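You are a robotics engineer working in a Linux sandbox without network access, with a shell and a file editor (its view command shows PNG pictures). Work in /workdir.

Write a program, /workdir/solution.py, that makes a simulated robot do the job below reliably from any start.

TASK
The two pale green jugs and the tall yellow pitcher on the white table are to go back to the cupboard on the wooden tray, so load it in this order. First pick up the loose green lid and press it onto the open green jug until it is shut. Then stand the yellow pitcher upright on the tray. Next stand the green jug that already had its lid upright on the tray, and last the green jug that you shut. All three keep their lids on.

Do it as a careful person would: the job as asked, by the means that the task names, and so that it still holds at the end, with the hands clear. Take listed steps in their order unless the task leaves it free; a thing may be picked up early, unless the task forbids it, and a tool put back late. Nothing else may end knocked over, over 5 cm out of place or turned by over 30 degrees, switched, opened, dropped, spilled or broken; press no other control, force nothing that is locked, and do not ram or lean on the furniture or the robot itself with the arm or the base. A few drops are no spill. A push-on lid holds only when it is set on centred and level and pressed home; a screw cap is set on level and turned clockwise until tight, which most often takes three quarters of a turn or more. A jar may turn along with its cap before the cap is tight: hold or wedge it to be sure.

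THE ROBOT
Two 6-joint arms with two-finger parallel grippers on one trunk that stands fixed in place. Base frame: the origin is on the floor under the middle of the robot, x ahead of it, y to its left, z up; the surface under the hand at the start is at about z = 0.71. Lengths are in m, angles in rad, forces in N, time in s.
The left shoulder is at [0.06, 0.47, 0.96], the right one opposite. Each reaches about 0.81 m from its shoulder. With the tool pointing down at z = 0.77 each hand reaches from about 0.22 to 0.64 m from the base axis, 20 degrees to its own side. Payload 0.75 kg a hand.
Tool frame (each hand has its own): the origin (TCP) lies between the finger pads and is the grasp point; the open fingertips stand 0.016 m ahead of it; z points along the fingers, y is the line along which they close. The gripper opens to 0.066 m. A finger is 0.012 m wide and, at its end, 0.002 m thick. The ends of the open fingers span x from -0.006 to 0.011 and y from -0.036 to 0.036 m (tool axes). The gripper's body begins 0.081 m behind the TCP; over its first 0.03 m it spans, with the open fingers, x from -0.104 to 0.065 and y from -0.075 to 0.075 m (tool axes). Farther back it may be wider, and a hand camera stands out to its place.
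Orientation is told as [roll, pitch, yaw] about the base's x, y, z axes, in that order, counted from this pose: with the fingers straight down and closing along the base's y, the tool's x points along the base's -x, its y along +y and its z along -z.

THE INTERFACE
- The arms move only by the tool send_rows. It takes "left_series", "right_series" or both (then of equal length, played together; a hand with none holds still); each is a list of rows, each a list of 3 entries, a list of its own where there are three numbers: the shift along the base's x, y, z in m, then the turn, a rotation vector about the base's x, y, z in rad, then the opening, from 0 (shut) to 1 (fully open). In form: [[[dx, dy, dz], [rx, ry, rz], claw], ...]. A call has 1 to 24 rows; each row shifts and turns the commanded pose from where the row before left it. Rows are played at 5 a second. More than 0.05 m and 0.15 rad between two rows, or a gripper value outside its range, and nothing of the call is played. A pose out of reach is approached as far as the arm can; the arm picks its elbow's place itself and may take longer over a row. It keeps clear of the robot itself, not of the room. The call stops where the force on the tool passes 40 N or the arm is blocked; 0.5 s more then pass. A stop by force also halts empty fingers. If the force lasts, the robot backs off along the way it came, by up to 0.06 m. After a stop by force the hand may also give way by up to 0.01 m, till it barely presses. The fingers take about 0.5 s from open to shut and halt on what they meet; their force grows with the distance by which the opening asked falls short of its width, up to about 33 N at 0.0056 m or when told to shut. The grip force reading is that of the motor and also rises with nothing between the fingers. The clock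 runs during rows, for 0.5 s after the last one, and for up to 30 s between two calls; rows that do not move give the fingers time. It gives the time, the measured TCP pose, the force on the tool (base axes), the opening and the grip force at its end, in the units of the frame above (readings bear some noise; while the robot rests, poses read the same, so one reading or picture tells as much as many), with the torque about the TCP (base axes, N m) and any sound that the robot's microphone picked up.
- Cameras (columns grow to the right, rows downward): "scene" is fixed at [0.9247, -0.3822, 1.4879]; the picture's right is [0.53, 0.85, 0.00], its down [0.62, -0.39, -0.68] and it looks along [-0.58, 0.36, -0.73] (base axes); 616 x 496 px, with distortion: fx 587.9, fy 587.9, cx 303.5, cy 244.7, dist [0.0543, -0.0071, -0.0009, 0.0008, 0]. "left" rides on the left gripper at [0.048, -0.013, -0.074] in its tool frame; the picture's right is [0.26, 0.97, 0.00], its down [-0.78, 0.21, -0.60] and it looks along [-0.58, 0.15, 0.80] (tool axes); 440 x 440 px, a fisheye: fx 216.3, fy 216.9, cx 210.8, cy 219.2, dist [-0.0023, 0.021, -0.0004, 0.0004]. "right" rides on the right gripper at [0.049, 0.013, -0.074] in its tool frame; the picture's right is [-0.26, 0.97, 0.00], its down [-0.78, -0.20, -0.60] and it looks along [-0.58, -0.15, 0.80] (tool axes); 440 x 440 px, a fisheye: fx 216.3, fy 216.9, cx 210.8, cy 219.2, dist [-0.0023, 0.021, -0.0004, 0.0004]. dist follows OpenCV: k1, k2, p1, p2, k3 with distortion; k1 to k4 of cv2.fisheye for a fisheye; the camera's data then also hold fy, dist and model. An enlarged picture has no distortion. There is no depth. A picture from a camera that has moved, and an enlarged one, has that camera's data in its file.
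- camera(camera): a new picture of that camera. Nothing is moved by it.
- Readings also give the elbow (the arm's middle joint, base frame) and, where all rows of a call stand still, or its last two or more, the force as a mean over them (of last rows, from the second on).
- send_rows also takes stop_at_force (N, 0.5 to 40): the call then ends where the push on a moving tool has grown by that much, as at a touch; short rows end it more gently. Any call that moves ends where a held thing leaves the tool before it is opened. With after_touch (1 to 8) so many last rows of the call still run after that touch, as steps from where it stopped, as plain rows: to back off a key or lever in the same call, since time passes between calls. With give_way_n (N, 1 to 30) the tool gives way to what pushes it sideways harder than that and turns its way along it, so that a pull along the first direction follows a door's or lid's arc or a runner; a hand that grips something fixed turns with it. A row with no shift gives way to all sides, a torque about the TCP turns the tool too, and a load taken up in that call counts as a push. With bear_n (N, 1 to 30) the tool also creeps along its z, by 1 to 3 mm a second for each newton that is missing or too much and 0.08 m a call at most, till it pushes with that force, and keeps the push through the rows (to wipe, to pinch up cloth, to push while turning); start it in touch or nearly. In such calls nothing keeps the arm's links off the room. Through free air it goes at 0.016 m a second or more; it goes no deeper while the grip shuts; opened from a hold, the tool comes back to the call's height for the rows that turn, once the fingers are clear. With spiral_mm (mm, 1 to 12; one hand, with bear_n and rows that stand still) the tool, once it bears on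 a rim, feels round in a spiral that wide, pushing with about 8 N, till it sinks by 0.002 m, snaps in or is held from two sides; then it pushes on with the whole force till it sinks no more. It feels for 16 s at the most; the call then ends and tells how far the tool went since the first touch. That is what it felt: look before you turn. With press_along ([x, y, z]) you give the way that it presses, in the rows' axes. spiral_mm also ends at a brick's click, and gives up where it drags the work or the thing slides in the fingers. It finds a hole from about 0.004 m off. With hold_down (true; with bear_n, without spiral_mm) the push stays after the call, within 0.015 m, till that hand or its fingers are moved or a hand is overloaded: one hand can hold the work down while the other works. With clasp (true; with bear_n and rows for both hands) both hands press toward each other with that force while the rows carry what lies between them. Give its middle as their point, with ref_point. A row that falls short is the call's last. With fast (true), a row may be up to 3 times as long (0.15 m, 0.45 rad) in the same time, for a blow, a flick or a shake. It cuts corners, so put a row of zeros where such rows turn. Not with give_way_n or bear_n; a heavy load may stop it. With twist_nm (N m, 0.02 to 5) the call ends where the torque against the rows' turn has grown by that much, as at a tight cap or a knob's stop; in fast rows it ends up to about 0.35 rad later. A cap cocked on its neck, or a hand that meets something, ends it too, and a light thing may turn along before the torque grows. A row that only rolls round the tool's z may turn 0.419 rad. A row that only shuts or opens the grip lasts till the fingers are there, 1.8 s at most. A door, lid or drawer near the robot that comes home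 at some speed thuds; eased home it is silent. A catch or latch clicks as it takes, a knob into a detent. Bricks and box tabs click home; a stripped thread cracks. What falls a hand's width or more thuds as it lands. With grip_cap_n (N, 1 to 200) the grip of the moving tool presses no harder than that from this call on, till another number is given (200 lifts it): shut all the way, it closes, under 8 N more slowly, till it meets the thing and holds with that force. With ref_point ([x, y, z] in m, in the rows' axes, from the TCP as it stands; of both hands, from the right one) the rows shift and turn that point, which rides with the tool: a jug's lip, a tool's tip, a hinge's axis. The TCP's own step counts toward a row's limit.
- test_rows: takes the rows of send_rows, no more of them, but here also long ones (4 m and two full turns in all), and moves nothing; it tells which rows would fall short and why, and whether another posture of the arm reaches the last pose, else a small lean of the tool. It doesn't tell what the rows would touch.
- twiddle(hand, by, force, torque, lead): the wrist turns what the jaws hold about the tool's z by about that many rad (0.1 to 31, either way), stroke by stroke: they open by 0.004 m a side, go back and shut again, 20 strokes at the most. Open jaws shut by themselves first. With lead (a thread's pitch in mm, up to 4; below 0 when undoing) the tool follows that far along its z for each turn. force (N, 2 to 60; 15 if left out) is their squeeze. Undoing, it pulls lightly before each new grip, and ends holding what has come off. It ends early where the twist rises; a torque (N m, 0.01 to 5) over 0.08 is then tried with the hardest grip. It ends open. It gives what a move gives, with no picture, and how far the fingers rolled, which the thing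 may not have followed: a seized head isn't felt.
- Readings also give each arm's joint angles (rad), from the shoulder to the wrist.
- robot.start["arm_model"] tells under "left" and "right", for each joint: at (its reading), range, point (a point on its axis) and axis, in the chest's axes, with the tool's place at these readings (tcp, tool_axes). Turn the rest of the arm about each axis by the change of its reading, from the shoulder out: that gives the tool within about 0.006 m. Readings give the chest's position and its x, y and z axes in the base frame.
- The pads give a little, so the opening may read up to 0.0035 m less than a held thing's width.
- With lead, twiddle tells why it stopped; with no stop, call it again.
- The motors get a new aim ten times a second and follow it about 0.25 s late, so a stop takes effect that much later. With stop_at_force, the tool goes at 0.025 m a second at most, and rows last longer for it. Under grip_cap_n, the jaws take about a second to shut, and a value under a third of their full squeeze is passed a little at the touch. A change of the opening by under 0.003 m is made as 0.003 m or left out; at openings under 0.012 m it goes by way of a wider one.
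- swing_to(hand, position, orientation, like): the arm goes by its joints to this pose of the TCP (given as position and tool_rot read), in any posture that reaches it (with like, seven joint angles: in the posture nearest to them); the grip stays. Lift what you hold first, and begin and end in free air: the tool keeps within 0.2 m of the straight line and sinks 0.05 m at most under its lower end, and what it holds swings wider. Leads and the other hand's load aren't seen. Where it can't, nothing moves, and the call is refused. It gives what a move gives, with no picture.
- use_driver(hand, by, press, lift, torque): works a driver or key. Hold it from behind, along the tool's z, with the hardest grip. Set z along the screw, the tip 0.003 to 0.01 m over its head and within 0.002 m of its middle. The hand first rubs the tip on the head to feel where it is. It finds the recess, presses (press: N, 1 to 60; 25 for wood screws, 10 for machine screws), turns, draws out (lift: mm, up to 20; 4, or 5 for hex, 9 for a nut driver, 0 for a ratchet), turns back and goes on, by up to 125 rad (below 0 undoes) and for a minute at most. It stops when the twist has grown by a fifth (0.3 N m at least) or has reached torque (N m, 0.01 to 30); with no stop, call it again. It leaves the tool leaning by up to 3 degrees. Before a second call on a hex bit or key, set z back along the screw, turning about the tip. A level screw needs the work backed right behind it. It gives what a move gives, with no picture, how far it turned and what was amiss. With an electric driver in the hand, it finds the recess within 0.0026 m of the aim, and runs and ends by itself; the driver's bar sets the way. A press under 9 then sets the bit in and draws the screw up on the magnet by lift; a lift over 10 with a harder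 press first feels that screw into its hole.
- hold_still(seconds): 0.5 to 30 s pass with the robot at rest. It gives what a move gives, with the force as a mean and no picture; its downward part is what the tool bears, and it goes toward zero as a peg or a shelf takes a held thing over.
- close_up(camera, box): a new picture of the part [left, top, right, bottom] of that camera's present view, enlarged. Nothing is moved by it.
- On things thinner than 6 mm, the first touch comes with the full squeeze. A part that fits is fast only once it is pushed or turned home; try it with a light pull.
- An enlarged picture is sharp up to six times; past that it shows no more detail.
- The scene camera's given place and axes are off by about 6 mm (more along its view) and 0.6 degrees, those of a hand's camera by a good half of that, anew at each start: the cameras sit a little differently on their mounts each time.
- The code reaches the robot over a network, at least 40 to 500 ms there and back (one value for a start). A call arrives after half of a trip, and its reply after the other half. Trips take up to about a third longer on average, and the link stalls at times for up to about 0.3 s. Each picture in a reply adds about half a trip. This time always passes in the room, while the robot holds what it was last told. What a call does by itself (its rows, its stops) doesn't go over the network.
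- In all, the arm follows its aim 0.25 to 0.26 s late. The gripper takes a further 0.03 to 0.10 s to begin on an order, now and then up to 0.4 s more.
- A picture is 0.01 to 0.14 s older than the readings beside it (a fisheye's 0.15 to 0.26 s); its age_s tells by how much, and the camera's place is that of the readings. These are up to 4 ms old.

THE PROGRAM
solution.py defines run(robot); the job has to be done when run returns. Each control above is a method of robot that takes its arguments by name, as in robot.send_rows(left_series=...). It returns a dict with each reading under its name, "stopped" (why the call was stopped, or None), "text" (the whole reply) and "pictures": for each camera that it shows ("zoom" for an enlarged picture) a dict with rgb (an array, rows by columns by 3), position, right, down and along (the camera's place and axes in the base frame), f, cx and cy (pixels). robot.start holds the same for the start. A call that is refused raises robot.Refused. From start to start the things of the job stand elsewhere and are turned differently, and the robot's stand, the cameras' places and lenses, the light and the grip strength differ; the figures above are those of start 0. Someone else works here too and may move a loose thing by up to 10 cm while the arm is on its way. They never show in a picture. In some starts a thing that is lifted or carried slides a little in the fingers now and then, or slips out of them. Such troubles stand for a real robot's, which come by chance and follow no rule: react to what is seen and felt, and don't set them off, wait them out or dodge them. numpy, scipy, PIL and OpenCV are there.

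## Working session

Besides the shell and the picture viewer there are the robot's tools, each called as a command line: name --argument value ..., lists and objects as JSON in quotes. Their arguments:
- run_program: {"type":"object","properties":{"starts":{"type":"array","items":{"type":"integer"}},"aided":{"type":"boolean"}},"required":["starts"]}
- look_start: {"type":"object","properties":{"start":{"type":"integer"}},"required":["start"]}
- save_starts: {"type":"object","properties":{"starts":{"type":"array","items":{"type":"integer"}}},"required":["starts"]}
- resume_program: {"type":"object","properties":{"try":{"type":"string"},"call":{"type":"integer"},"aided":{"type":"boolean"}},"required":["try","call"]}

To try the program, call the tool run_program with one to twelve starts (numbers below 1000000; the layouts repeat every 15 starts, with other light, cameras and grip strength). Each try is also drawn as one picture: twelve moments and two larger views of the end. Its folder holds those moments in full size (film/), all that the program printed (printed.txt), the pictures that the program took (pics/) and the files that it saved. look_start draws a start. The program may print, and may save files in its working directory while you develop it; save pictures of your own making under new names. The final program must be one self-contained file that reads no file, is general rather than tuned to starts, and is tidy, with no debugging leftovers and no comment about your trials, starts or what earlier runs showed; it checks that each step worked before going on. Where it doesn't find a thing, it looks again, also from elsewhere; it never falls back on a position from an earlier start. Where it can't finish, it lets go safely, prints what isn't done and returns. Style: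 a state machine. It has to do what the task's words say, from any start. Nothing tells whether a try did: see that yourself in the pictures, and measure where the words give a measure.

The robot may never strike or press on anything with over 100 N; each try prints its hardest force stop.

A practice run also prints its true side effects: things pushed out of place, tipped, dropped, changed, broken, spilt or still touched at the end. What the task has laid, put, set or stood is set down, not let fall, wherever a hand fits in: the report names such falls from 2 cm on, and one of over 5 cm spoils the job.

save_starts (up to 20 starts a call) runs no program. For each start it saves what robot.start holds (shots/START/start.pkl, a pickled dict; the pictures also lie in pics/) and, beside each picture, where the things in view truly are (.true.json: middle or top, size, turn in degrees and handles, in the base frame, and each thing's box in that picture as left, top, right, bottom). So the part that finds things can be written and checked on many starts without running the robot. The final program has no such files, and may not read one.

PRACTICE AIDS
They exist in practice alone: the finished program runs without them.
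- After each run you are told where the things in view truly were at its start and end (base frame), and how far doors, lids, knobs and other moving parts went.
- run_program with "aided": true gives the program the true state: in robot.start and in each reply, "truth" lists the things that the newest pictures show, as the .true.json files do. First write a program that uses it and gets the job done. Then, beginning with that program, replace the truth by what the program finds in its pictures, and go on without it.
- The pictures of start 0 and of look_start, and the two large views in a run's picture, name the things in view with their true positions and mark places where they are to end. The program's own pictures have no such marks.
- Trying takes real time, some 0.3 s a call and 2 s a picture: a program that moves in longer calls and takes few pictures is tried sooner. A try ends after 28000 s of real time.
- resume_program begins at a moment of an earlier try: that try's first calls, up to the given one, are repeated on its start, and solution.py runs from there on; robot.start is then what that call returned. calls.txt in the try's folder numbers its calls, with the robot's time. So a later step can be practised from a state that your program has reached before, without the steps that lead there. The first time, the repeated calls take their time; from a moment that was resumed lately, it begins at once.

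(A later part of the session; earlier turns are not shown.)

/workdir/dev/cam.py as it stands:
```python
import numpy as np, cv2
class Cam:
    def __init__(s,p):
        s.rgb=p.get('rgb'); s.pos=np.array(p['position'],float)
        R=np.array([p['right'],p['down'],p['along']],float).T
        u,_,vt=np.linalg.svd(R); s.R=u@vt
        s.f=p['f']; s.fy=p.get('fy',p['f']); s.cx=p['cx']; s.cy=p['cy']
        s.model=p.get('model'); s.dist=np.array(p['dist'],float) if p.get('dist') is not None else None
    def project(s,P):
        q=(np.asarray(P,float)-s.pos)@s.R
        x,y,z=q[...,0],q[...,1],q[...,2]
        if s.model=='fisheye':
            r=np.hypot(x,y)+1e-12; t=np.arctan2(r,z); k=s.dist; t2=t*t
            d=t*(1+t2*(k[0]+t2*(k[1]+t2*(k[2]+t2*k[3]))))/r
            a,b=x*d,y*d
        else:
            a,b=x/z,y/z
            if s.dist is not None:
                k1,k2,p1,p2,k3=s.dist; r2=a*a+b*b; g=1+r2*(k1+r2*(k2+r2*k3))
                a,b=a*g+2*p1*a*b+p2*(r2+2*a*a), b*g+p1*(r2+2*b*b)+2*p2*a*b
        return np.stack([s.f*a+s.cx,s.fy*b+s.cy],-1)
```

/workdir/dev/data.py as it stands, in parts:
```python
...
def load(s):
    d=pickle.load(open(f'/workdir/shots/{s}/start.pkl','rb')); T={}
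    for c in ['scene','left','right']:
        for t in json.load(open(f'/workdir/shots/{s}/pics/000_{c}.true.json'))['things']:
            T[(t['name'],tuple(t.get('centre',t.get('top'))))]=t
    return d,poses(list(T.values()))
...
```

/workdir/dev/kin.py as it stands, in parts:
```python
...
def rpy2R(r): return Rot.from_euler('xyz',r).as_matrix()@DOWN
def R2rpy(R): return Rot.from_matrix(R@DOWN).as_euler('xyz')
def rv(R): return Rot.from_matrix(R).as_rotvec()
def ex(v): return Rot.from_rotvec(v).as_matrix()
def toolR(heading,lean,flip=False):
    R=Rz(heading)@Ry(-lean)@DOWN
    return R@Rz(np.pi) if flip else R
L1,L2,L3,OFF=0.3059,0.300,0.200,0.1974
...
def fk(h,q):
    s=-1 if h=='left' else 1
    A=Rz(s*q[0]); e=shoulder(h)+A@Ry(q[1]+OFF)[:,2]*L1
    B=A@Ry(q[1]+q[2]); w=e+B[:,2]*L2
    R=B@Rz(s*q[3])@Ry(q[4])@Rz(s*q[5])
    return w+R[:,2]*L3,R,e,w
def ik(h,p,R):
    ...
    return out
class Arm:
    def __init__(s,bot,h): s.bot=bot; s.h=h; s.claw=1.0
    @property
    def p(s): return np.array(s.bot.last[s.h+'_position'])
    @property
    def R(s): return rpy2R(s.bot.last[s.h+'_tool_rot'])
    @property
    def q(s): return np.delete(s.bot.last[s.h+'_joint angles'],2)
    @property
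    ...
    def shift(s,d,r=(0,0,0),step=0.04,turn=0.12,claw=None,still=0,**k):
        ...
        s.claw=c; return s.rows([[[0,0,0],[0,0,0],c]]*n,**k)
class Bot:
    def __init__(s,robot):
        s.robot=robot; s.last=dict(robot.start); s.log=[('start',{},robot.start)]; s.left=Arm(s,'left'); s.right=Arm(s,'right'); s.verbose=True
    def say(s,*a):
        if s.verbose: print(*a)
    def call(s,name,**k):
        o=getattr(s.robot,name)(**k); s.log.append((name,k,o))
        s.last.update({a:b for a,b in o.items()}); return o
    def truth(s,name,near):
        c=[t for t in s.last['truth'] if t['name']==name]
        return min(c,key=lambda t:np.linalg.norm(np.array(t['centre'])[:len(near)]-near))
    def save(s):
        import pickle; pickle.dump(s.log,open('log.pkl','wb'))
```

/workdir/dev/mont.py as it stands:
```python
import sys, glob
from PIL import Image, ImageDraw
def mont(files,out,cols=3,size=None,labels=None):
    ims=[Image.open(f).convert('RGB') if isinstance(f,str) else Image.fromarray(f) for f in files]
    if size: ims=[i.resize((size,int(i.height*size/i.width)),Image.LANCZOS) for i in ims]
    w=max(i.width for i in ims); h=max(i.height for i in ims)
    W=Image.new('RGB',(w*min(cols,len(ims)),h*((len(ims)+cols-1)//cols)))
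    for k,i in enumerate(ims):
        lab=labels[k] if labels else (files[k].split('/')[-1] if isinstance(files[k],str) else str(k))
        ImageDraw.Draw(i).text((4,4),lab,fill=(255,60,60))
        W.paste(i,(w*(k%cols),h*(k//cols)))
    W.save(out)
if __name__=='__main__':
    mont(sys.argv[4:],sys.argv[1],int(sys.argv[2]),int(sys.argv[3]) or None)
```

View /workdir/tmp/a.png

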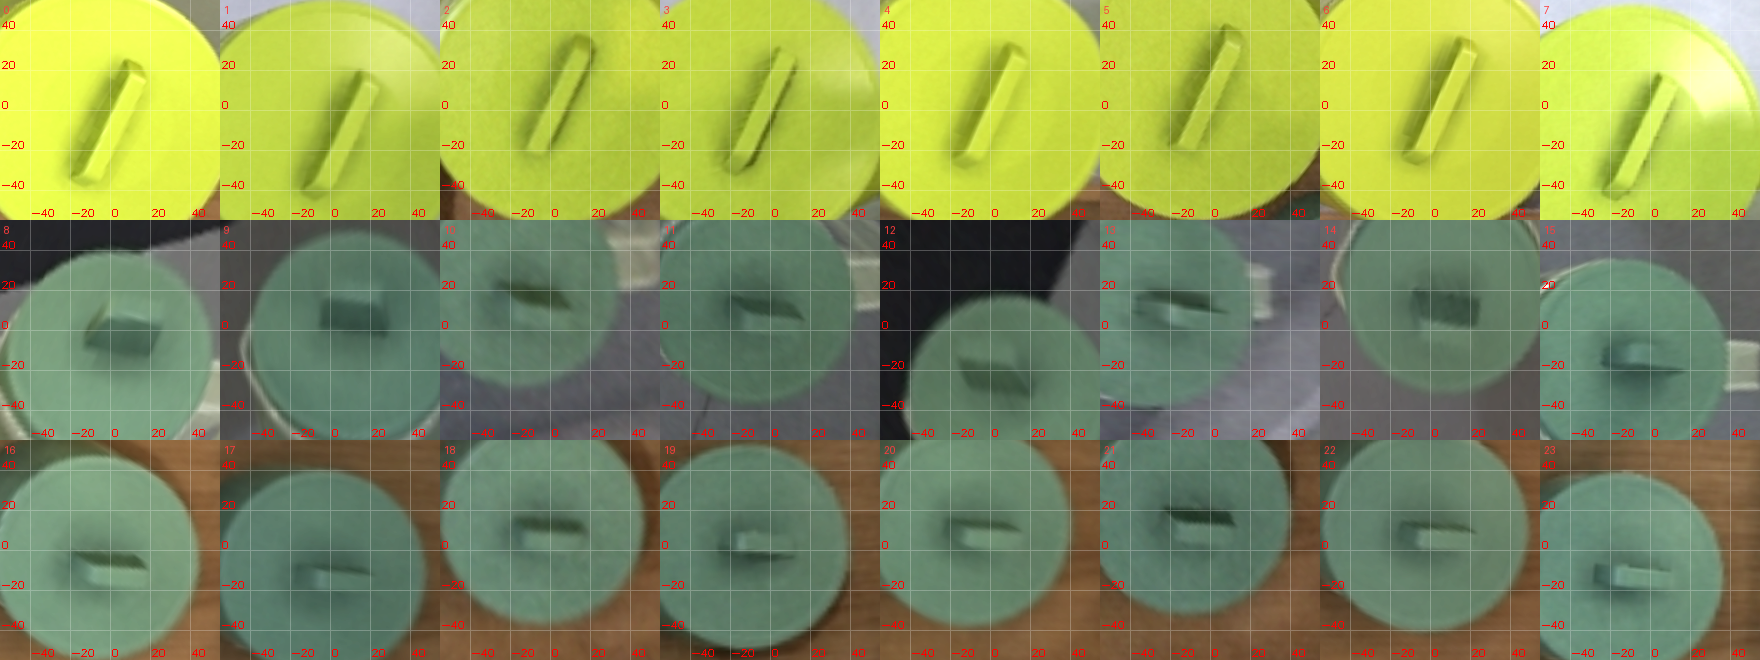

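```bash
cd /workdir; cat > dev/probe5.py <<'EOF'
def run(robot):
    b=Bot(robot)
    try: main(b)
    finally: b.save()
def jmove(a,st,q1):
    q0=st['q']; n=int(max(1,np.ceil(np.abs(q1-q0).max()/0.06)))
    rows=[]
    for i in range(1,n+1):
        p,R,_,_=fk(a.h,q0+(q1-q0)*i/n)
        d=p-st['p']; r=rv(R@st['R'].T); m=int(max(1,np.ceil(np.linalg.norm(d)/0.049),np.ceil(np.linalg.norm(r)/0.149)))
        rows+=[[list(d/m),list(r/m),1.0]]*m; st['p'],st['R']=p,R
    st['q']=q1
    while rows:
        o=a.rows(rows[:24]); rows=rows[24:]
        if o['stopped']: print(o['stopped']); sync(a,st); return
    a.bot.log.append(('cmd',{'h':a.h,'q':q1},o))
def sync(a,st):
    st['p'],st['R']=a.p,a.R; st['q']=min(ik(a.h,a.p,a.R),key=lambda x:np.abs(x-a.q).sum())
def main(b):
    rng=np.random.default_rng(int(b.last['left_position'][0]*1e4))
    S={}
    for a in(b.left,b.right):
        o=a.shift([0,0,0.04],step=0.01,stop_at_force=0.5); print(o['stopped'],o['time'],a.p)
        S[a.h]={}; sync(a,S[a.h])
    park=np.array([-0.3,-0.6,1.8,0,1.7,0])
    for a in(b.left,b.right):
        st=S[a.h]; q=st['q'].copy(); q[1:]=park[1:]; jmove(a,st,q); jmove(a,st,park)
    b.call('camera',camera='scene')
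    for a in(b.left,b.right):
        st=S[a.h]; sg=1 if a.h=='left' else -1
        for i in range(14):
            while True:
                p=np.array([rng.uniform(0.3,0.65),sg*rng.uniform(-0.05,0.4),rng.uniform(1.03,1.15)])
                R=toolR(rng.uniform(-1.8,1.8),rng.uniform(-0.2,0.7))
                s=[x for x in ik(a.h,p,R) if x[4]>0.3 and x[1]<1.1 and x[2]>0.3]
                if s and min(fk(a.h,st['q']+(s[0]-st['q'])*t)[0][2] for t in np.linspace(0,1,10))>1.02: break
            jmove(a,st,s[0]); b.call('camera',camera=a.h)
            for j in range(3):
                jmove(a,st,st['q']+rng.normal(0,1,6)*rng.choice([0.01,0.03]))
        jmove(a,st,park)
EOF
cat dev/cam.py dev/kin.py dev/probe5.py > solution.py
```

```text
(no output)
```

run_program --starts '[0,17,19]' --aided true

```text
start 0: the simulator could not run this start; take another

start 17: the simulator could not run this start; take another

start 19: the simulator could not run this start; take another
```

```bash
cd /workdir; ls -la runs runs/007* | head -40; free -m; df -h /workdir | tail -1
```

```text
runs:
total 52
drwxr-xr-x 13 agent agent 4096 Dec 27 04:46 .
drwxr-xr-x  8 agent agent 4096 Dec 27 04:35 ..
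drwxr-xr-x  4 agent agent 4096 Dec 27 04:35 002_start11
drwxr-xr-x  4 agent agent 4096 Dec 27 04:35 002_start12
drwxr-xr-x  4 agent agent 4096 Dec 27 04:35 002_start2
drwxr-xr-x  4 agent agent 4096 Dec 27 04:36 003_start12
drwxr-xr-x  4 agent agent 4096 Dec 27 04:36 003_start2
drwxr-xr-x  4 agent agent 4096 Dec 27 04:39 004_start0
drwxr-xr-x  4 agent agent 4096 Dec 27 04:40 005_start0
drwxr-xr-x  4 agent agent 4096 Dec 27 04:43 006_start0
drwxr-xr-x  4 agent agent 4096 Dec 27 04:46 007_start0
drwxr-xr-x  4 agent agent 4096 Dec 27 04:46 007_start17
drwxr-xr-x  4 agent agent 4096 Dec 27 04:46 007_start19

runs/007_start0:
total 28
drwxr-xr-x  4 agent agent 4096 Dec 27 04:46 .
drwxr-xr-x 13 agent agent 4096 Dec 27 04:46 ..
drwxr-xr-x  2 agent agent 4096 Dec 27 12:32 .link
drwxr-xr-x  2 agent agent 4096 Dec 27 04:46 pics
-rw-r--r--  1 agent agent  380 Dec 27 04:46 printed.txt
-rw-r--r--  1 agent agent 6564 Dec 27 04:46 solution.py

runs/007_start17:
total 28
drwxr-xr-x  4 agent agent 4096 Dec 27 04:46 .
drwxr-xr-x 13 agent agent 4096 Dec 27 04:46 ..
drwxr-xr-x  2 agent agent 4096 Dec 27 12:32 .link
drwxr-xr-x  2 agent agent 4096 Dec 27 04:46 pics
-rw-r--r--  1 agent agent  380 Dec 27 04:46 printed.txt
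-rw-r--r--  1 agent agent 6564 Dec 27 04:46 solution.py

runs/007_start19:
total 28
drwxr-xr-x  4 agent agent 4096 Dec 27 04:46 .
drwxr-xr-x 13 agent agent 4096 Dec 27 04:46 ..
drwxr-xr-x  2 agent agent 4096 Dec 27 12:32 .link
drwxr-xr-x  2 agent agent 4096 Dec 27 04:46 pics
               total        used        free      shared  buff/cache   available
Mem:            3984         279        3685          13         235        3705
Swap:              0           0           0
/dev/vda        252G  1.5G   80G   2% /
```

```bash
cd /workdir; for s in 0 17 19; do cat runs/007_start$s/printed.txt; ls runs/007_start$s/pics | grep png | tr '\n' ' '; echo; done; ps aux --sort=-%cpu | head -5 | cut -c1-150
```

```text
stopped in row 1 (left hand): the force on the tool changed by as much as was asked; the commanded pose now lies on the row's line, as far along as the tool got 0.8 [0.3372 0.1093 1.0296]
stopped in row 1 (right hand): the force on the tool changed by as much as was asked; the commanded pose now lies on the row's line, as far along as the tool got 1.8 [ 0.3083 -0.1746  1.0785]
000_left.png 000_right.png 000_scene.png 009_scene.png 011_left.png 018_left.png 025_left.png 031_left.png 038_left.png 044_left.png 
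stopped in row 1 (left hand): the force on the tool changed by as much as was asked; the commanded pose now lies on the row's line, as far along as the tool got 0.8 [0.3337 0.1174 1.0345]
stopped in row 1 (right hand): the force on the tool changed by as much as was asked; the commanded pose now lies on the row's line, as far along as the tool got 1.8 [ 0.2963 -0.1946  1.1065]
000_left.png 000_right.png 000_scene.png 009_scene.png 011_left.png 019_left.png 025_left.png 032_left.png 038_left.png 045_left.png 053_left.png 061_left.png 
stopped in row 1 (left hand): the force on the tool changed by as much as was asked; the commanded pose now lies on the row's line, as far along as the tool got 0.9 [0.3542 0.0147 1.013 ]
stopped in row 1 (right hand): the force on the tool changed by as much as was asked; the commanded pose now lies on the row's line, as far along as the tool got 1.9 [ 0.3507 -0.3235  1.0551]
000_left.png 000_right.png 000_scene.png 009_scene.png 011_left.png 019_left.png 025_left.png 031_left.png 
USER       PID %CPU %MEM    VSZ   RSS TTY      STAT START   TIME COMMAND
root         1  0.2  0.3  64652 12704 ?        S<Ll 04:30   1:06 /process_api --firecracker-init --addr 0.0.0.0:2024 --max-ws-buffer-size 32768 --bloc
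root      1450  0.1  0.0      0     0 ?        I    12:32   0:00 [kdamond.0]
root      1403  0.0  0.0      0     0 ?        I    12:32   0:00 [kworker/0:0-virtio_vsock]
```

```bash
cd /workdir; cat > dev/wd.py <<'EOF'
import signal as _sig, threading as _thr, os as _os
def _late(*a): raise TimeoutError('practice watchdog')
_sig.signal(_sig.SIGALRM,_late); _sig.alarm(WATCH)
_t=_thr.Timer(WATCH+40,lambda:_os._exit(3)); _t.daemon=True; _t.start()
EOF
cat > dev/mk.sh <<'EOF'
#!/bin/bash
# usage: mk.sh seconds files...
cd /workdir; w=$1; shift
( echo "WATCH=$w"; cat dev/wd.py; for f in "$@"; do cat dev/$f; echo; done ) > solution.py
python3 -m py_compile solution.py && echo built
EOF
chmod +x dev/mk.sh
python3 - <<'EOF'
s=open('/workdir/dev/probe5.py').read()
s=s.replace("""        o=a.shift([0,0,0.04],step=0.01,stop_at_force=0.5); print(o['stopped'],o['time'],a.p)
        S[a.h]={}; sync(a,S[a.h])""","""        p=a.p+[0,0,0.04]; R=a.R
        o=b.call('swing_to',hand=a.h,position=list(p),orientation=list(R2rpy(R))); print(o['stopped'],o['time'],a.p-p)
        S[a.h]=dict(p=p,R=R,q=min(ik(a.h,p,R),key=lambda x:np.abs(x-a.q).sum()))""")
s=s.replace("            while True:\n","            for _ in range(300):\n")
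s=s.replace("for t in np.linspace(0,1,10))>1.02: break\n","for t in np.linspace(0.2,1,10))>1.02: break\n            else: continue\n")
open('/workdir/dev/probe5.py','w').write(s)
EOF
sed -n 17,45p dev/probe5.py; dev/mk.sh 400 cam.py kin.py probe5.py
```

```text
def sync(a,st):
    st['p'],st['R']=a.p,a.R; st['q']=min(ik(a.h,a.p,a.R),key=lambda x:np.abs(x-a.q).sum())
def main(b):
    rng=np.random.default_rng(int(b.last['left_position'][0]*1e4))
    S={}
    for a in(b.left,b.right):
        p=a.p+[0,0,0.04]; R=a.R
        o=b.call('swing_to',hand=a.h,position=list(p),orientation=list(R2rpy(R))); print(o['stopped'],o['time'],a.p-p)
        S[a.h]=dict(p=p,R=R,q=min(ik(a.h,p,R),key=lambda x:np.abs(x-a.q).sum()))
    park=np.array([-0.3,-0.6,1.8,0,1.7,0])
    for a in(b.left,b.right):
        st=S[a.h]; q=st['q'].copy(); q[1:]=park[1:]; jmove(a,st,q); jmove(a,st,park)
    b.call('camera',camera='scene')
    for a in(b.left,b.right):
        st=S[a.h]; sg=1 if a.h=='left' else -1
        for i in range(14):
            for _ in range(300):
                p=np.array([rng.uniform(0.3,0.65),sg*rng.uniform(-0.05,0.4),rng.uniform(1.03,1.15)])
                R=toolR(rng.uniform(-1.8,1.8),rng.uniform(-0.2,0.7))
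                s=[x for x in ik(a.h,p,R) if x[4]>0.3 and x[1]<1.1 and x[2]>0.3]
                if s and min(fk(a.h,st['q']+(s[0]-st['q'])*t)[0][2] for t in np.linspace(0.2,1,10))>1.02: break
            else: continue
            jmove(a,st,s[0]); b.call('camera',camera=a.h)
            for j in range(3):
                jmove(a,st,st['q']+rng.normal(0,1,6)*rng.choice([0.01,0.03]))
        jmove(a,st,park)
built
```

run_program --starts '[0,17,19]' --aided true

```text
start 0: the program ran to its end; ended at 235 s after 159 calls; force stops 0; side effects: none; picture: runs/008_start0/film.png
truly, at the start (base frame, m): jug middle [0.38, -0.235, 0.797], turned -90.0 degrees; pitcher middle [0.589, -0.225, 0.826], turned -90.0 degrees; tray top [0.49, -0.005, 0.719], turned 0.0 degrees; jug middle [0.35, 0.243, 0.797], turned 164.0 degrees; jug lid middle [0.344, 0.224, 0.882], turned 164.0 degrees; jug lid middle [0.43, -0.005, 0.745], turned -90.0 degrees; pitcher lid middle [0.61, -0.225, 0.938], turned -90.0 degrees; wooden tray middle [0.49, -0.005, 0.741], turned 0.0 degrees
truly, at the end (base frame, m): jug middle [0.38, -0.235, 0.797], turned -90.0 degrees; pitcher middle [0.589, -0.225, 0.826], turned -90.0 degrees; tray top [0.49, -0.005, 0.719], turned 0.0 degrees; jug middle [0.35, 0.243, 0.797], turned 164.0 degrees; jug lid middle [0.344, 0.224, 0.882], turned 164.0 degrees
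None 0.9 [-0.0008  0.001  -0.0069]
None 1.9 [-0.0005 -0.0004 -0.0049]

start 17: the program ran to its end; ended at 241 s after 157 calls; force stops 0; side effects: none; picture: runs/008_start17/film.png
truly, at the start (base frame, m): jug middle [0.338, -0.14, 0.797], turned -135.0 degrees; pitcher middle [0.493, -0.281, 0.826], turned -135.0 degrees; tray top [0.578, -0.055, 0.719], turned -45.0 degrees; jug middle [0.661, 0.242, 0.797], turned -34.0 degrees; pitcher lid middle [0.508, -0.295, 0.938], turned -135.0 degrees; jug lid middle [0.536, -0.013, 0.745], turned -135.0 degrees; jug lid middle [0.672, 0.258, 0.882], turned -34.0 degrees; wooden tray middle [0.578, -0.055, 0.741], turned -45.0 degrees
truly, at the end (base frame, m): jug middle [0.338, -0.14, 0.797], turned -135.0 degrees; pitcher middle [0.493, -0.281, 0.826], turned -135.0 degrees; tray top [0.578, -0.055, 0.719], turned -45.0 degrees; jug middle [0.661, 0.242, 0.797], turned -34.0 degrees; pitcher lid middle [0.508, -0.295, 0.938], turned -135.0 degrees
None 0.9 [-0.0009  0.0011 -0.0065]
None 1.9 [-0.0002 -0.0003 -0.0057]

start 19: the program crashed; ended at 0 s after 1 calls; force stops 0; side effects: none; picture: runs/008_start19/film.png
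truly, at the start (base frame, m): jug middle [0.43, -0.328, 0.797], turned -90.0 degrees; pitcher middle [0.639, -0.318, 0.826], turned -90.0 degrees; tray top [0.54, -0.098, 0.719], turned 0.0 degrees; jug middle [0.402, 0.233, 0.797], turned -67.0 degrees; jug lid middle [0.42, 0.241, 0.882], turned -67.0 degrees; jug lid middle [0.48, -0.098, 0.745], turned -90.0 degrees; pitcher lid middle [0.66, -0.318, 0.938], turned -90.0 degrees; wooden tray middle [0.54, -0.098, 0.741], turned 0.0 degrees
truly, at the end (base frame, m): jug middle [0.43, -0.328, 0.797], turned -90.0 degrees; pitcher middle [0.639, -0.318, 0.826], turned -90.0 degrees; tray top [0.54, -0.098, 0.719], turned 0.0 degrees; jug middle [0.402, 0.233, 0.797], turned -67.0 degrees; jug lid middle [0.42, 0.241, 0.882], turned -67.0 degrees; jug lid middle [0.48, -0.098, 0.745], turned -90.0 degrees; pitcher lid middle [0.66, -0.318, 0.938], turned -90.0 degrees; wooden tray middle [0.54, -0.098, 0.741], turned 0.0 degrees
Traceback (most recent call last):
  File "solution.py", line 110, in run
    try: main(b)
         ~~~~^^^
  File "solution.py", line 131, in main
    o=b.call('swing_to',hand=a.h,position=list(p),orientation=list(R2rpy(R))); print(o['stopped'],o['time'],a.p-p)
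  File "solution.py", line 100, in call
    o=getattr(s.robot,name)(**k); s.log.append((name,k,o))
Refused: it found no way there; nothing moved
```

```bash
cd /workdir; cat > dev/an2.py <<'EOF'
import sys,pickle; sys.path.insert(0,'dev')
from kin import *
from scipy.optimize import least_squares
np.set_printoptions(linewidth=200,suppress=True,precision=4)
def grav(h,q):
    # features: d(height)/dq for elbow, wrist, tool point along z, tool point along x
    def hs(q):
        p,R,e,w=fk(h,q); return np.array([e[2]/L1,(w[2]-e[2])/L2,R[2,2],R[2,0]])
    return np.array([(hs(q+1e-5*np.eye(6)[j])-hs(q))/1e-5 for j in range(6)])
for run in('008_start0','008_start17'):
  log=pickle.load(open(f'runs/{run}/log.pkl','rb'))
  for h in('left','right'):
    D=[(k['q'],o) for n,k,o in log if n=='cmd' and k['h']==h]
    QC=np.array([d[0] for d in D]); Q=[]
    for qc,o in D:
        q0=np.delete(o[h+'_joint angles'],2); Q.append(min(ik(h,np.array(o[h+'_position']),rpy2R(o[h+'_tool_rot'])) or [q0],key=lambda x:np.abs(x-q0).sum()))
    Q=np.array(Q); E=QC-Q; G=np.array([grav(h,q) for q in Q])
    print(run,h,len(D))
    for j in range(6):
        def res(x):
            s=0; r=[]
            for i in range(1,len(Q)):
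                dl=abs(x[0]+x[6]*abs(G[i,j]@[1,0.6,0.15,0]))
                s=np.clip(s+QC[i,j]-QC[i-1,j],-dl,dl); r.append(s+x[1]+G[i,j]@x[2:6]-E[i,j])
            return np.r_[r,x[2:]*0.05]
        f=least_squares(res,[0.01,0,0,0,0,0,0],loss='soft_l1',f_scale=0.004)
        print('  j',j,f.x,'rms %.4f'%res(f.x).std(),'raw %.4f'%E[:,j].std())
EOF
python3 dev/an2.py
```

```text
008_start0 left 59
  j 0 [ 0.0029 -0.0002  0.      0.      0.      0.      0.    ] rms 0.0024 raw 0.0040
  j 1 [ 0.0125 -0.0097  0.0216  0.0027 -0.0061 -0.0013  0.0036] rms 0.0028 raw 0.0136
  j 2 [-0.0323 -0.0157 -0.     -0.0089  0.0014  0.001   0.0658] rms 0.0070 raw 0.0099
  j 3 [ 0.003   0.0001  0.      0.      0.0091 -0.0007  0.0107] rms 0.0025 raw 0.0048
  j 4 [ 0.0038  0.0016 -0.      0.      0.0068 -0.0026 -0.0059] rms 0.0048 raw 0.0062
  j 5 [ 0.0032 -0.001   0.      0.      0.     -0.0053  0.    ] rms 0.0037 raw 0.0052
008_start0 right 59
  j 0 [ 0.0034 -0.0015  0.      0.      0.      0.      0.    ] rms 0.0028 raw 0.0043
  j 1 [ 0.0259 -0.0118  0.0276 -0.0013  0.0039  0.0031 -0.0047] rms 0.0047 raw 0.0163
  j 2 [-0.0151  0.0417 -0.      0.048  -0.0032 -0.0015  0.0358] rms 0.0103 raw 0.0125
  j 3 [0.0018 0.0001 0.     0.     0.0063 0.0005 0.0338] rms 0.0026 raw 0.0036
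  j 4 [ 0.0039  0.0003  0.     -0.      0.0107  0.0004  0.0038] rms 0.0056 raw 0.0073
  j 5 [ 0.003  -0.003   0.      0.      0.     -0.0261  0.    ] rms 0.0041 raw 0.0055
008_start17 left 59
  j 0 [ 0.003  -0.0008  0.      0.      0.      0.      0.    ] rms 0.0030 raw 0.0041
  j 1 [ 0.0161 -0.0622  0.0153 -0.0506 -0.004   0.     -0.0008] rms 0.0035 raw 0.0115
  j 2 [-0.0436  0.0954  0.      0.1013  0.0077  0.0035  0.0797] rms 0.0061 raw 0.0090
  j 3 [ 0.0028  0.001   0.     -0.      0.0088 -0.0007  0.0074] rms 0.0024 raw 0.0043
  j 4 [ 0.002  -0.0019  0.      0.     -0.0016 -0.006   0.0094] rms 0.0044 raw 0.0056
  j 5 [ 0.0029 -0.0004  0.      0.      0.     -0.0263  0.    ] rms 0.0034 raw 0.0047
008_start17 right 59
  j 0 [ 0.0027 -0.0018  0.      0.      0.      0.      0.    ] rms 0.0030 raw 0.0042
  j 1 [ 0.0093  0.025   0.0266  0.0304  0.004  -0.0012  0.0089] rms 0.0054 raw 0.0135
  j 2 [-0.0125 -0.0579  0.     -0.0477  0.0019 -0.0001  0.0313] rms 0.0088 raw 0.0112
  j 3 [ 0.0021  0.0012  0.      0.      0.01   -0.0009  0.0287] rms 0.0028 raw 0.0052
  j 4 [0.0041 0.001  0.     0.     0.0145 0.0023 0.0142] rms 0.0051 raw 0.0074
  j 5 [ 0.0033 -0.0028  0.      0.      0.     -0.0179  0.    ] rms 0.0036 raw 0.0048
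```

```bash
cd /workdir; cat >> dev/an2.py <<'EOF'
for i in range(1,45):
    print(np.round(Q[i,[1,2,4]],2),'dcmd',np.round((QC[i]-QC[i-1])*1000).astype(int),'err',np.round(E[i]*1000).astype(int), np.round(1000*(np.delete(D[i][1][h+'_joint angles'],2)-Q[i])).astype(int))
EOF
python3 dev/an2.py | tail -44
```

```text
[-0.6   1.81  1.7 ] dcmd [-1162     0     0     0     0     0] err [-14  -4  -6   4  -2  -6] [ 0  3 -1  1  0  1]
[0.47 0.97 1.4 ] dcmd [ 715 1068 -852 -195 -306  536] err [ -2  -2 -23   1  -5  -4] [ 0  1 -2  1  1 -2]
[0.48 0.93 1.41] dcmd [-11  -4 -22  -1   6  -1] err [ -1 -11  -2  -5  -8   1] [ 0  2 -1 -1  3  0]
[0.53 0.95 1.42] dcmd [  9  52  46  25  21 -31] err [ -1 -18  24   3  -4  -6] [ 0  2  0  1 -1 -1]
[0.56 0.95 1.44] dcmd [13 19  4 -9  1 -8] err [  0 -23  28  -6 -13  -2] [ 0  1  0  0  0 -1]
[0.29 1.2  1.78] dcmd [ -12 -278  222  271  365  239] err [ -1 -37   2   4   3   8] [ 0  3  0  2  0 -1]
[0.29 1.2  1.78] dcmd [ -5   1   2   3 -11  -4] err [ -2 -33  -5   4   0   2] [ 1  2 -1  1  1  0]
[0.29 1.21 1.79] dcmd [ 9  2 -1  5 20 12] err [  4 -30  -6   1   9   1] [ 0  2 -1  0  0 -2]
[0.29 1.22 1.79] dcmd [-12   6  18  -5  -2   3] err [ -2 -24  -2   1   1   4] [ 0  2  1  0 -1  0]
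[0.63 0.8  1.5 ] dcmd [ 549  352 -424 -505 -307  290] err [  0  -9  -5  -8 -13   0] [ 0  2 -3  2  0 -3]
[0.66 0.78 1.5 ] dcmd [ 21  30 -11 -29  -5 -47] err [  1 -16   6 -11 -18   0] [ 1  1  1  0 -1  1]
[0.67 0.81 1.53] dcmd [-39   7  30  22  46 -28] err [-11 -12   3   4  -1  -9] [ 0  2 -2 -1  0  0]
[0.67 0.82 1.53] dcmd [  3 -13  10 -22  -8   1] err [ -6 -25   5  -6  -7  -5] [ 0  3 -3  0  2  0]
[0.3  1.08 1.83] dcmd [-713 -382  261  351  317 1022] err [ -6 -40   2   1   2  -1] [ 0  0 -1  0 -2 -1]
[0.3  1.07 1.86] dcmd [ 45   6 -26 -19  27  18] err [  3 -35 -17  -3   4   4] [ 1 -1  2  1 -3 -2]
[0.28 1.06 1.83] dcmd [ 32 -25  -8  -7 -39 -12] err [  3 -41 -10  -5  -9  -2] [ 0  1  1  1 -2 -1]
[0.28 1.06 1.82] dcmd [ 1 -1 -2 11 -7  5] err [  2 -37 -14  -3  -4   0] [ 0  2 -3  1 -2 -1]
[0.09 1.6  1.49] dcmd [   68  -185   542    99  -318 -2709] err [  1 -31  -6   1   6  -9] [ 0  1 -1  0  1  1]
[0.09 1.6  1.47] dcmd [-19  21 -12  23 -26  42] err [ -2  -9 -18   4   0   6] [ 1  1  0 -1 -1  0]
[0.11 1.58 1.45] dcmd [ 34  31 -17   4 -23   1] err [ -2  -2 -22   6   2  -9] [ 0  2 -2  0  0 -2]
[0.12 1.58 1.43] dcmd [ 10  13   7  32 -16   2] err [ -4   0 -13   6   5  -5] [ 0  1 -1  0  2  0]
[0.38 1.   1.2 ] dcmd [ 131  260 -588 -159 -247  847] err [  4   0 -25  -2  -7   2] [ 0  1 -1  0  0 -1]
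[0.38 1.07 1.18] dcmd [ 15   5  79 -50  -8  -8] err [  2   2 -13  -3   2  -1] [2 1 0 0 0 1]
[0.38 1.09 1.18] dcmd [ 27  -3  23 -20   1  18] err [ 3  0 -5 -5 -3  2] [ 0  2 -1  0  1  0]
[0.38 1.09 1.18] dcmd [-21 -12  -5  21  -6  -3] err [ -4 -12 -12   3  -6   0] [-1  2 -2 -2  1 -1]
[0.6  0.46 1.72] dcmd [  82  223 -628  261  547 -434] err [ -2  -4 -14  10   4 -12] [ -1   6 -10   1   6  -1]
[0.6  0.47 1.72] dcmd [  4 -11   7   1   3  19] err [ -1 -18  -9  10   3   4] [ 0 -1  3  0 -2 -2]
[0.59 0.51 1.75] dcmd [78 11 29 -9 43  8] err [ -2   1 -23   2  15  -5] [ 0  4 -5  0  2 -1]
[0.64 0.51 1.76] dcmd [-32  47   5 -27   2   0] err [ -7   3 -18   1  11  -3] [ 1  4 -4  0  1 -1]
[-0.06  1.4   1.93] dcmd [-292 -721  903 -176  173 -505] err [ -7 -22  -4  -4  11  -8] [ 0  1 -1 -1  1  0]
[-0.06  1.4   1.95] dcmd [-6 -3 -2  9 11 -3] err [ -7 -22  -8   2  10  -5] [-1  1  0  0 -1 -2]
[-0.09  1.39  1.93] dcmd [-21 -22 -31 -39 -27  -2] err [ -7 -18 -28  -5  -1  -7] [-1  2 -1 -1  1 -1]
[-0.09  1.38  1.92] dcmd [  7  -1  -6  17  -5 -10] err [  0 -17 -26   0   0 -11] [ 1  1 -1 -1  0 -2]
[0.14 1.41 0.99] dcmd [ 403  245   55 -135 -944 1157] err [ -1   0   1  -1 -13  -1] [ 0  2 -2  0 -1 -2]
[0.14 1.41 0.99] dcmd [ 16 -10  -9  -3   2  10] err [ -1 -11  -8  -1 -11  -2] [ 0  2 -1  2 -1 -3]
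[0.14 1.42 0.99] dcmd [10 12 18 -2 11  4] err [-1  3 -4  1 -1 -2] [-1  3 -4  0  3 -3]
[0.14 1.42 0.99] dcmd [ -1 -10  -3  15   4  11] err [ -2  -9 -10   1   1   1] [-2  2 -2  2  1 -4]
[0.64 0.67 1.85] dcmd [  74  506 -754  114  854 1132] err [  2  -6 -15  -1   4   8] [ 0  0  3  0 -2  0]
[0.65 0.68 1.85] dcmd [ 16   5  -1 -10  11   2] err [  1  -5 -17  -3   6  -4] [-1  3 -2  2  0 -1]
[0.66 0.7  1.84] dcmd [-33  24  25 -12 -14  -1] err [ -4   0 -16  -4   8  -3] [-1 -1  6  1 -5  0]
[0.7  0.7  1.79] dcmd [-27  16   9  -8 -61 -44] err [ -3 -16  -4  -2  -6  -4] [ 0  0  2  1 -3 -1]
[-0.09  1.64  1.41] dcmd [-137 -798  944 -234 -384 -458] err [ -4 -27  -1  -8 -10  -8] [-1  1 -1  1 -2 -3]
[-0.1   1.65  1.4 ] dcmd [  8  -5   7  12  -9 -11] err [ -1 -25  -6   5  -3  -7] [ 0  2 -1  2  1 -1]
[-0.14  1.69  1.41] dcmd [ 58 -36  35   6  20  19] err [  7 -20  -8  -2   6   5] [ 0  1 -1  0 -1  1]
```

```bash
cd /workdir; python3 - <<'EOF'
s=open('dev/kin.py').read()
i=s.index('class Arm:'); j=s.index('class Bot:')
new='''FRIC=np.array([0.004,0.017,0.012,0.004,0.004,0.003])
def sag(h,q):
    return np.array([0,-0.008-0.022*np.sin(q[1]+OFF),-0.009,0,0,0])
def ik1(h,p,R,near):
    S=ik(h,p,R)
    return min(S,key=lambda x:np.abs(x-near).sum()) if S else None
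class Arm:
    def __init__(s,bot,h): s.bot=bot; s.h=h; s.claw=1.0; s.fr=np.zeros(6); s.lag=None
    @property
    def p(s): return np.array(s.bot.last[s.h+'_position'])
    @property
    def R(s): return rpy2R(s.bot.last[s.h+'_tool_rot'])
    @property
    def q(s):
        q0=np.delete(s.bot.last[s.h+'_joint angles'],2); q=ik1(s.h,s.p,s.R,q0)
        return q if q is not None and np.abs(q-q0).max()<0.03 else q0
    @property
    def F(s): return np.array(s.bot.last[s.h+'_force'])
    @property
    def w(s): return s.bot.last[s.h+'_gripper_width']
    def rows(s,rows,**k): return s.bot.call('send_rows',**{s.h+'_series':rows},**k)
    def follow(s,qs,**k):
        q=s.q; lag=sag(s.h,q)+s.fr if s.lag is None else s.lag
        p,R,_,_=fk(s.h,q+lag); rows=[]
        for qn in qs:
            s.fr=np.clip(s.fr+3*(qn-q),-FRIC,FRIC); q=qn
            pn,Rn,_,_=fk(s.h,q+sag(s.h,q)+s.fr); d=pn-p; r=rv(Rn@R.T); p,R=pn,Rn
            m=int(max(1,np.ceil(np.linalg.norm(d)/0.049),np.ceil(np.linalg.norm(r)/0.149)))
            rows+=[[list(d/m),list(r/m),s.claw]]*m
        s.lag=None
        for i in range(0,len(rows),24):
            o=s.rows(rows[i:i+24],**k)
            if o['stopped']: s.lag=np.zeros(6); s.fr=np.zeros(6); break
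        return o
    def line(s,p,R,step):
        p0,R0,q=s.p,s.R,s.q; r=rv(R@R0.T); n=int(max(1,np.ceil(np.linalg.norm(p-p0)/step),np.ceil(np.linalg.norm(r)/(step*3)))); qs=[]
        for i in range(1,n+1):
            q=ik1(s.h,p0+(p-p0)*i/n,ex(r*i/n)@R0,q)
            if q is None: raise RuntimeError('out of reach %s'%(p0+(p-p0)*i/n))
            qs.append(q)
        return qs
    def goto(s,p,R=None,fix=2,tol=0.0015,step=0.035,claw=None,joint=False,**k):
        R=s.R if R is None else R
        if claw is not None: s.claw=claw
        for i in range(1+fix):
            if joint and i==0:
                q0=s.q; q1=ik1(s.h,p,R,q0); n=int(np.abs(q1-q0).max()/0.1)+1; qs=[q0+(q1-q0)*(j+1)/n for j in range(n)]
            else: qs=s.line(p,R,step)
            o=s.follow(qs,**k)
            e=p-s.p; a=rv(R@s.R.T)
            s.bot.say('  goto err',np.round(e*1000,1),np.round(np.degrees(a),1),o['stopped'])
            if o['stopped'] or (np.linalg.norm(e)<tol and np.linalg.norm(a)<0.015): break
        return o
    def shift(s,d,**k): return s.goto(s.p+d,**k)
    def grip(s,c,n=1,**k):
        s.claw=c; return s.rows([[[0,0,0],[0,0,0],c]]*n,**k)
'''
open('dev/kin.py','w').write(s[:i]+new+s[j:])
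EOF
cat > dev/common.py <<'EOF'
np.set_printoptions(suppress=True,linewidth=200)
def run(robot):
    b=Bot(robot)
    try: main(b)
    finally: b.save()
def look(b,p,h,cam='scene'):
    c=Cam(b.robot.start['pictures']['scene']); u=c.project(p); h=h*c.f/np.linalg.norm(p-c.pos)
    return b.call('close_up',camera='scene',box=[int(max(0,u[0]-h)),int(max(0,u[1]-h)),int(min(616,u[0]+h)),int(min(496,u[1]+h))])
def st(b,a,tag,name,o=None,hand=True):
    if hand: b.call('camera',camera=a.h)
    look(b,a.p,0.2)
    t=b.truth(name,a.p); l=b.truth(name+' lid',a.p)
    print(tag,np.round(a.p,3),'w',a.w,'|',t['centre'],t['yaw'],t['tilt'],'lid',l['centre'],l['tilt'],(o['stopped'] or '')[:90] if o else '', (o or {}).get('heard',''))
def vessel(b,name,near):
    t=b.truth(name,near); y=np.radians(t['yaw']-90); h=np.array([np.cos(y),np.sin(y),0]); c=np.array(t['centre'])-(0.021 if name=='pitcher' else 0.0195)*h; c[2]=t['foot_top_z'][0]
    return c,h,y
Z=np.array([0,0,1.])
EOF
cat > dev/probe6.py <<'EOF'
def main(b):
    a=b.right; mode=int(round(b.last['left_position'][0]*1e4))
    b.verbose=False
    c,h,y=vessel(b,'pitcher',[0.6,-0.2])
    mode={3372:0,3439:1}.get(mode,2); print('mode',mode)
    if mode==0: R=toolR(y+np.pi,0.0); g=c+h*0.108+Z*0.182; pre=g+Z*0.1
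    if mode==1: R=toolR(y+np.radians(65)+np.pi,np.radians(20)); g=c+Z*0.258; pre=g+Z*0.04-R[:,2]*0.03
    if mode==2: R=toolR(y-np.pi/2,np.radians(55)); g=c+h*0.110+Z*0.175; pre=g-R[:,2]*0.07
    b.verbose=True
    a.goto(np.array([pre[0]-0.05,pre[1],1.06]),R,fix=0,joint=True,claw=0.7 if mode<2 else 0.55)
    a.goto(pre,R); st(b,a,'pre','pitcher')
    a.goto(g,R,step=0.02);b.verbose=False; st(b,a,'at','pitcher'); o=a.grip(0,2); st(b,a,'shut','pitcher',o)
    o=a.shift([0,0,0.02],step=0.01); st(b,a,'lift','pitcher',o,False)
    o=a.shift([0,0,0.03],step=0.01); st(b,a,'lift','pitcher',o)
    o=b.call('hold_still',seconds=8); st(b,a,'held','pitcher',o,False)
    o=a.shift([-0.04,-0.05,0.0],fix=0);o=a.shift([0.04,0.05,0.0],fix=0); st(b,a,'moved','pitcher',o,False)
    a.goto(g,R,step=0.015); o=a.grip(0.6,2); st(b,a,'open','pitcher',o,False)
    a.goto(pre,R); st(b,a,'away','pitcher',o,False)
EOF
dev/mk.sh 300 cam.py kin.py common.py probe6.py
```

```text
built
```

run_program --starts '[0,6,14]' --aided true

```text
start 0: the program crashed; ended at 34 s after 36 calls; force stops 0; side effects: pitcher tipped; picture: runs/009_start0/film.png
truly, at the start (base frame, m): jug middle [0.38, -0.235, 0.797], turned -90.0 degrees; pitcher middle [0.589, -0.225, 0.826], turned -90.0 degrees; tray top [0.49, -0.005, 0.719], turned 0.0 degrees; jug middle [0.35, 0.243, 0.797], turned 164.0 degrees; jug lid middle [0.344, 0.224, 0.882], turned 164.0 degrees; jug lid middle [0.43, -0.005, 0.745], turned -90.0 degrees; pitcher lid middle [0.61, -0.225, 0.938], turned -90.0 degrees; wooden tray middle [0.49, -0.005, 0.741], turned 0.0 degrees
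truly, at the end (base frame, m): jug middle [0.351, -0.239, 0.797], turned -107.0 degrees; pitcher middle [0.034, -1.147, 0.072], turned 178.0 degrees; tray top [0.49, -0.005, 0.719], turned 0.0 degrees; jug middle [0.35, 0.243, 0.797], turned 164.0 degrees; jug lid middle [0.344, 0.224, 0.882], turned 164.0 degrees; jug lid middle [0.43, -0.005, 0.745], turned -90.0 degrees; wooden tray middle [0.49, -0.005, 0.741], turned 0.0 degrees
mode 0
  goto err [ 3.2  0.9 -0.3] [0. 0. 0.] None
  goto err [-2.8 -0.7 -1.8] [-0.2  0.2 -0. ] None
  goto err [0.5 0.3 6.6] [ 0.3 -0.7 -0. ] None
  goto err [-2.3 -1.7  0.3] [0.3 0.3 0. ] None
pre [ 0.504 -0.223  0.992] w 0.046 | [0.589, -0.225, 0.826] -90.0 0 lid [0.61, -0.225, 0.938] 0  
  goto err [ 2.6  3.6 -4.6] [-0.4  0.2 -0. ] None
  goto err [-1.7 -2.4 -2.3] [0.1 0.4 0. ] None
  goto err [2.  0.8 3.1] [ 0.1 -0.6 -0.1] None
at [ 0.5   -0.226  0.889] w 0.046 | [0.589, -0.225, 0.826] -90.0 0 lid [0.61, -0.225, 0.938] 0  
shut [ 0.5   -0.226  0.888] w 0.0239 | [0.589, -0.225, 0.826] -90.0 0 lid [0.61, -0.225, 0.938] 0  
lift [ 0.501 -0.225  0.913] w 0.0239 | [0.58, -0.218, 0.836] -89.0 10 lid [0.62, -0.223, 0.943] 10  
lift [ 0.501 -0.225  0.944] w 0.0239 | [0.552, -0.216, 0.845] -89.0 30 lid [0.625, -0.222, 0.932] 30  
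held [ 0.501 -0.226  0.946] w 0.0239 | [0.549, -0.216, 0.845] -90.0 31 lid [0.625, -0.222, 0.93] 31  
moved [ 0.502 -0.224  0.954] w 0.0239 | [0.538, -0.215, 0.845] -91.0 39 lid [0.624, -0.222, 0.919] 39  
open [ 0.505 -0.224  0.9  ] w 0.0391 | [0.539, -0.215, 0.845] -88.0 36 lid [0.621, -0.22, 0.923] 36  
Traceback (most recent call last):
  File "solution.py", line 135, in run
    try: main(b)
         ~~~~^^^
  File "solution.py", line 167, in main
    a.goto(pre,R); st(b,a,'away','pitcher',o,False)
                   ~~^^^^^^^^^^^^^^^^^^^^^^^^^^^^^^
  File "solution.py", line 143, in st
    t=b.truth(name,a.p); l=b.truth(name+' lid',a.p)
                           ~~~~~~~^^^^^^^^^^^^^^^^^
  File "solution.py", line 128, in truth
    return min(c,key=lambda t:np.linalg.norm(np.array(t['centre'])[:len(near)]-near))
ValueError: min() iterable argument is empty

start 6: the program crashed; ended at 30 s after 26 calls; force stops 0; side effects: pitcher/cap is still touched; picture: runs/009_start6/film.png
truly, at the start (base frame, m): jug middle [0.38, -0.237, 0.797], turned -90.0 degrees; pitcher middle [0.589, -0.227, 0.826], turned -90.0 degrees; tray top [0.49, -0.007, 0.719], turned 0.0 degrees; jug middle [0.322, 0.268, 0.797], turned 114.0 degrees; jug lid middle [0.304, 0.26, 0.882], turned 114.0 degrees; jug lid middle [0.43, -0.007, 0.745], turned -90.0 degrees; wooden tray middle [0.49, -0.007, 0.741], turned 0.0 degrees; pitcher lid middle [0.61, -0.227, 0.938], turned -90.0 degrees
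truly, at the end (base frame, m): jug middle [0.38, -0.237, 0.797], turned -90.0 degrees; pitcher middle [0.552, -0.277, 0.881], turned -90.0 degrees; tray top [0.49, -0.007, 0.719], turned 0.0 degrees; jug middle [0.322, 0.268, 0.797], turned 114.0 degrees; pitcher lid middle [0.569, -0.277, 0.994], turned -90.0 degrees; jug lid middle [0.304, 0.26, 0.882], turned 114.0 degrees; jug lid middle [0.43, -0.007, 0.745], turned -90.0 degrees; wooden tray middle [0.49, -0.007, 0.741], turned 0.0 degrees; plastic cup middle [0.91, -0.167, 0.76], turned -90.0 degrees
mode 1
  goto err [-0.   1.6 -1.7] [0.1 0.5 0.3] None
  goto err [0.7 0.5 2.7] [ 0.2 -0.6 -0.3] None
  goto err [-2.1  1.1  9.1] [ 0.4 -0.7  0.4] None
  goto err [ 1.7 -2.4 -1.6] [-0.3  0.1 -0.1] None
pre [ 0.604 -0.234  1.038] w 0.046 | [0.589, -0.227, 0.826] -90.0 0 lid [0.61, -0.227, 0.938] 0  
  goto err [ 0.6  0.6 -5.3] [-0.1  0.8 -0.3] None
  goto err [-0.5 -0.7 -6.4] [-0.1  0.8 -0.3] None
  goto err [ 0.  -0.9 -4.8] [-0.6  0.3  0.1] None
at [ 0.61  -0.226  0.973] w 0.0458 | [0.589, -0.227, 0.826] -90.0 0 lid [0.61, -0.227, 0.938] 0  
shut [ 0.61  -0.225  0.973] w 0.0089 | [0.591, -0.227, 0.827] -89.0 2 lid [0.609, -0.226, 0.939] 2  
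lift [ 0.61  -0.225  0.998] w 0.0089 | [0.592, -0.225, 0.851] -90.0 2 lid [0.609, -0.225, 0.963] 2  
lift [ 0.61  -0.224  1.041] w 0.0089 | [0.591, -0.225, 0.881] -90.0 1 lid [0.61, -0.225, 0.992] 1  
held [ 0.61  -0.226  1.038] w 0.0089 | [0.599, -0.222, 0.893] -90.0 3 lid [0.614, -0.224, 1.005] 3  
Traceback (most recent call last):
  File "solution.py", line 135, in run
    try: main(b)
         ~~~~^^^
  File "solution.py", line 165, in main
    o=a.shift([-0.04,-0.05,0.0],fix=0);o=a.shift([0.04,0.05,0.0],fix=0); st(b,a,'moved','pitcher',o,False)
                                         ~~~~~~~^^^^^^^^^^^^^^^^^^^^^^^
  File "solution.py", line 115, in shift
    def shift(s,d,**k): return s.goto(s.p+d,**k)
                               ~~~~~~^^^^^^^^^^^
  File "solution.py", line 109, in goto
    else: qs=s.line(p,R,step)
             ~~~~~~^^^^^^^^^^
  File "solution.py", line 100, in line
    if q is None: raise RuntimeError('out of reach %s'%(p0+(p-p0)*i/n))
                  ^^^^^^^^^^^^^^^^^^^^^^^^^^^^^^^^^^^^^^^^^^^^^^^^^^^^^
RuntimeError: out of reach [ 0.6104 -0.2248  1.0292]

start 14: the program ran to its end; ended at 35 s after 34 calls; force stops 0; side effects: none; picture: runs/009_start14/film.png
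truly, at the start (base frame, m): jug middle [0.381, -0.261, 0.797], turned -90.0 degrees; pitcher middle [0.589, -0.251, 0.826], turned -90.0 degrees; tray top [0.49, -0.031, 0.719], turned 0.0 degrees; jug middle [0.369, 0.238, 0.797], turned 46.0 degrees; jug lid middle [0.355, 0.252, 0.882], turned 46.0 degrees; jug lid middle [0.43, -0.031, 0.745], turned -90.0 degrees; wooden tray middle [0.49, -0.031, 0.741], turned 0.0 degrees; pitcher lid middle [0.61, -0.251, 0.938], turned -90.0 degrees
truly, at the end (base frame, m): jug middle [0.381, -0.261, 0.797], turned -90.0 degrees; pitcher middle [0.587, -0.24, 0.826], turned -83.0 degrees; tray top [0.49, -0.031, 0.719], turned 0.0 degrees; jug middle [0.369, 0.238, 0.797], turned 46.0 degrees; pitcher lid middle [0.608, -0.237, 0.938], turned -83.0 degrees; jug lid middle [0.355, 0.252, 0.882], turned 46.0 degrees; jug lid middle [0.43, -0.031, 0.745], turned -90.0 degrees; wooden tray middle [0.49, -0.031, 0.741], turned 0.0 degrees
mode 2
  goto err [1.  2.6 5.2] [ 0.5 -0.6  0.3] None
  goto err [-3.1 -4.  -6.6] [-0.1  1.  -0.4] None
  goto err [1.7 1.  3.1] [ 0.1 -0.2  0.3] None
  goto err [-0.7  0.9 -0.1] [ 0.1  0.1 -0. ] None
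pre [ 0.501 -0.309  0.925] w 0.036 | [0.589, -0.251, 0.826] -90.0 0 lid [0.61, -0.251, 0.938] 0  
  goto err [3.4 0.3 1.5] [-0.1 -0.6 -0.4] None
  goto err [-4.7 -1.2 -2.7] [-0.2  0.8  0.2] None
  goto err [2.2 0.7 4.7] [ 0.4 -0.5  0.1] None
at [ 0.498 -0.252  0.88 ] w 0.036 | [0.592, -0.243, 0.826] -90.0 0 lid [0.613, -0.243, 0.938] 0  
shut [ 0.497 -0.252  0.88 ] w 0.0113 | [0.585, -0.239, 0.826] -87.0 0 lid [0.606, -0.238, 0.938] 0  
lift [ 0.497 -0.252  0.9  ] w 0.0108 | [0.581, -0.24, 0.84] -88.0 4 lid [0.61, -0.239, 0.949] 4  
lift [ 0.498 -0.251  0.931] w 0.0108 | [0.582, -0.239, 0.87] -88.0 4 lid [0.611, -0.239, 0.98] 4  
held [ 0.499 -0.251  0.934] w 0.0108 | [0.583, -0.239, 0.874] -88.0 4 lid [0.611, -0.238, 0.984] 4  
moved [ 0.497 -0.254  0.933] w 0.0108 | [0.582, -0.243, 0.873] -88.0 4 lid [0.61, -0.241, 0.983] 4  
open [ 0.501 -0.251  0.883] w 0.0398 | [0.587, -0.24, 0.826] -83.0 0 lid [0.608, -0.237, 0.938] 0  
away [ 0.501 -0.307  0.928] w 0.0398 | [0.587, -0.24, 0.826] -83.0 0 lid [0.608, -0.237, 0.938] 0
```

```bash
cd /workdir; cd runs/009_start14/pics; python3 ../../../dev/mont.py ../../../tmp/a.png 4 440 $(ls *.png | sed -n '4p;5p;6p;7p;8p;9p;11p;12p')
```

```text
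(no output)
```

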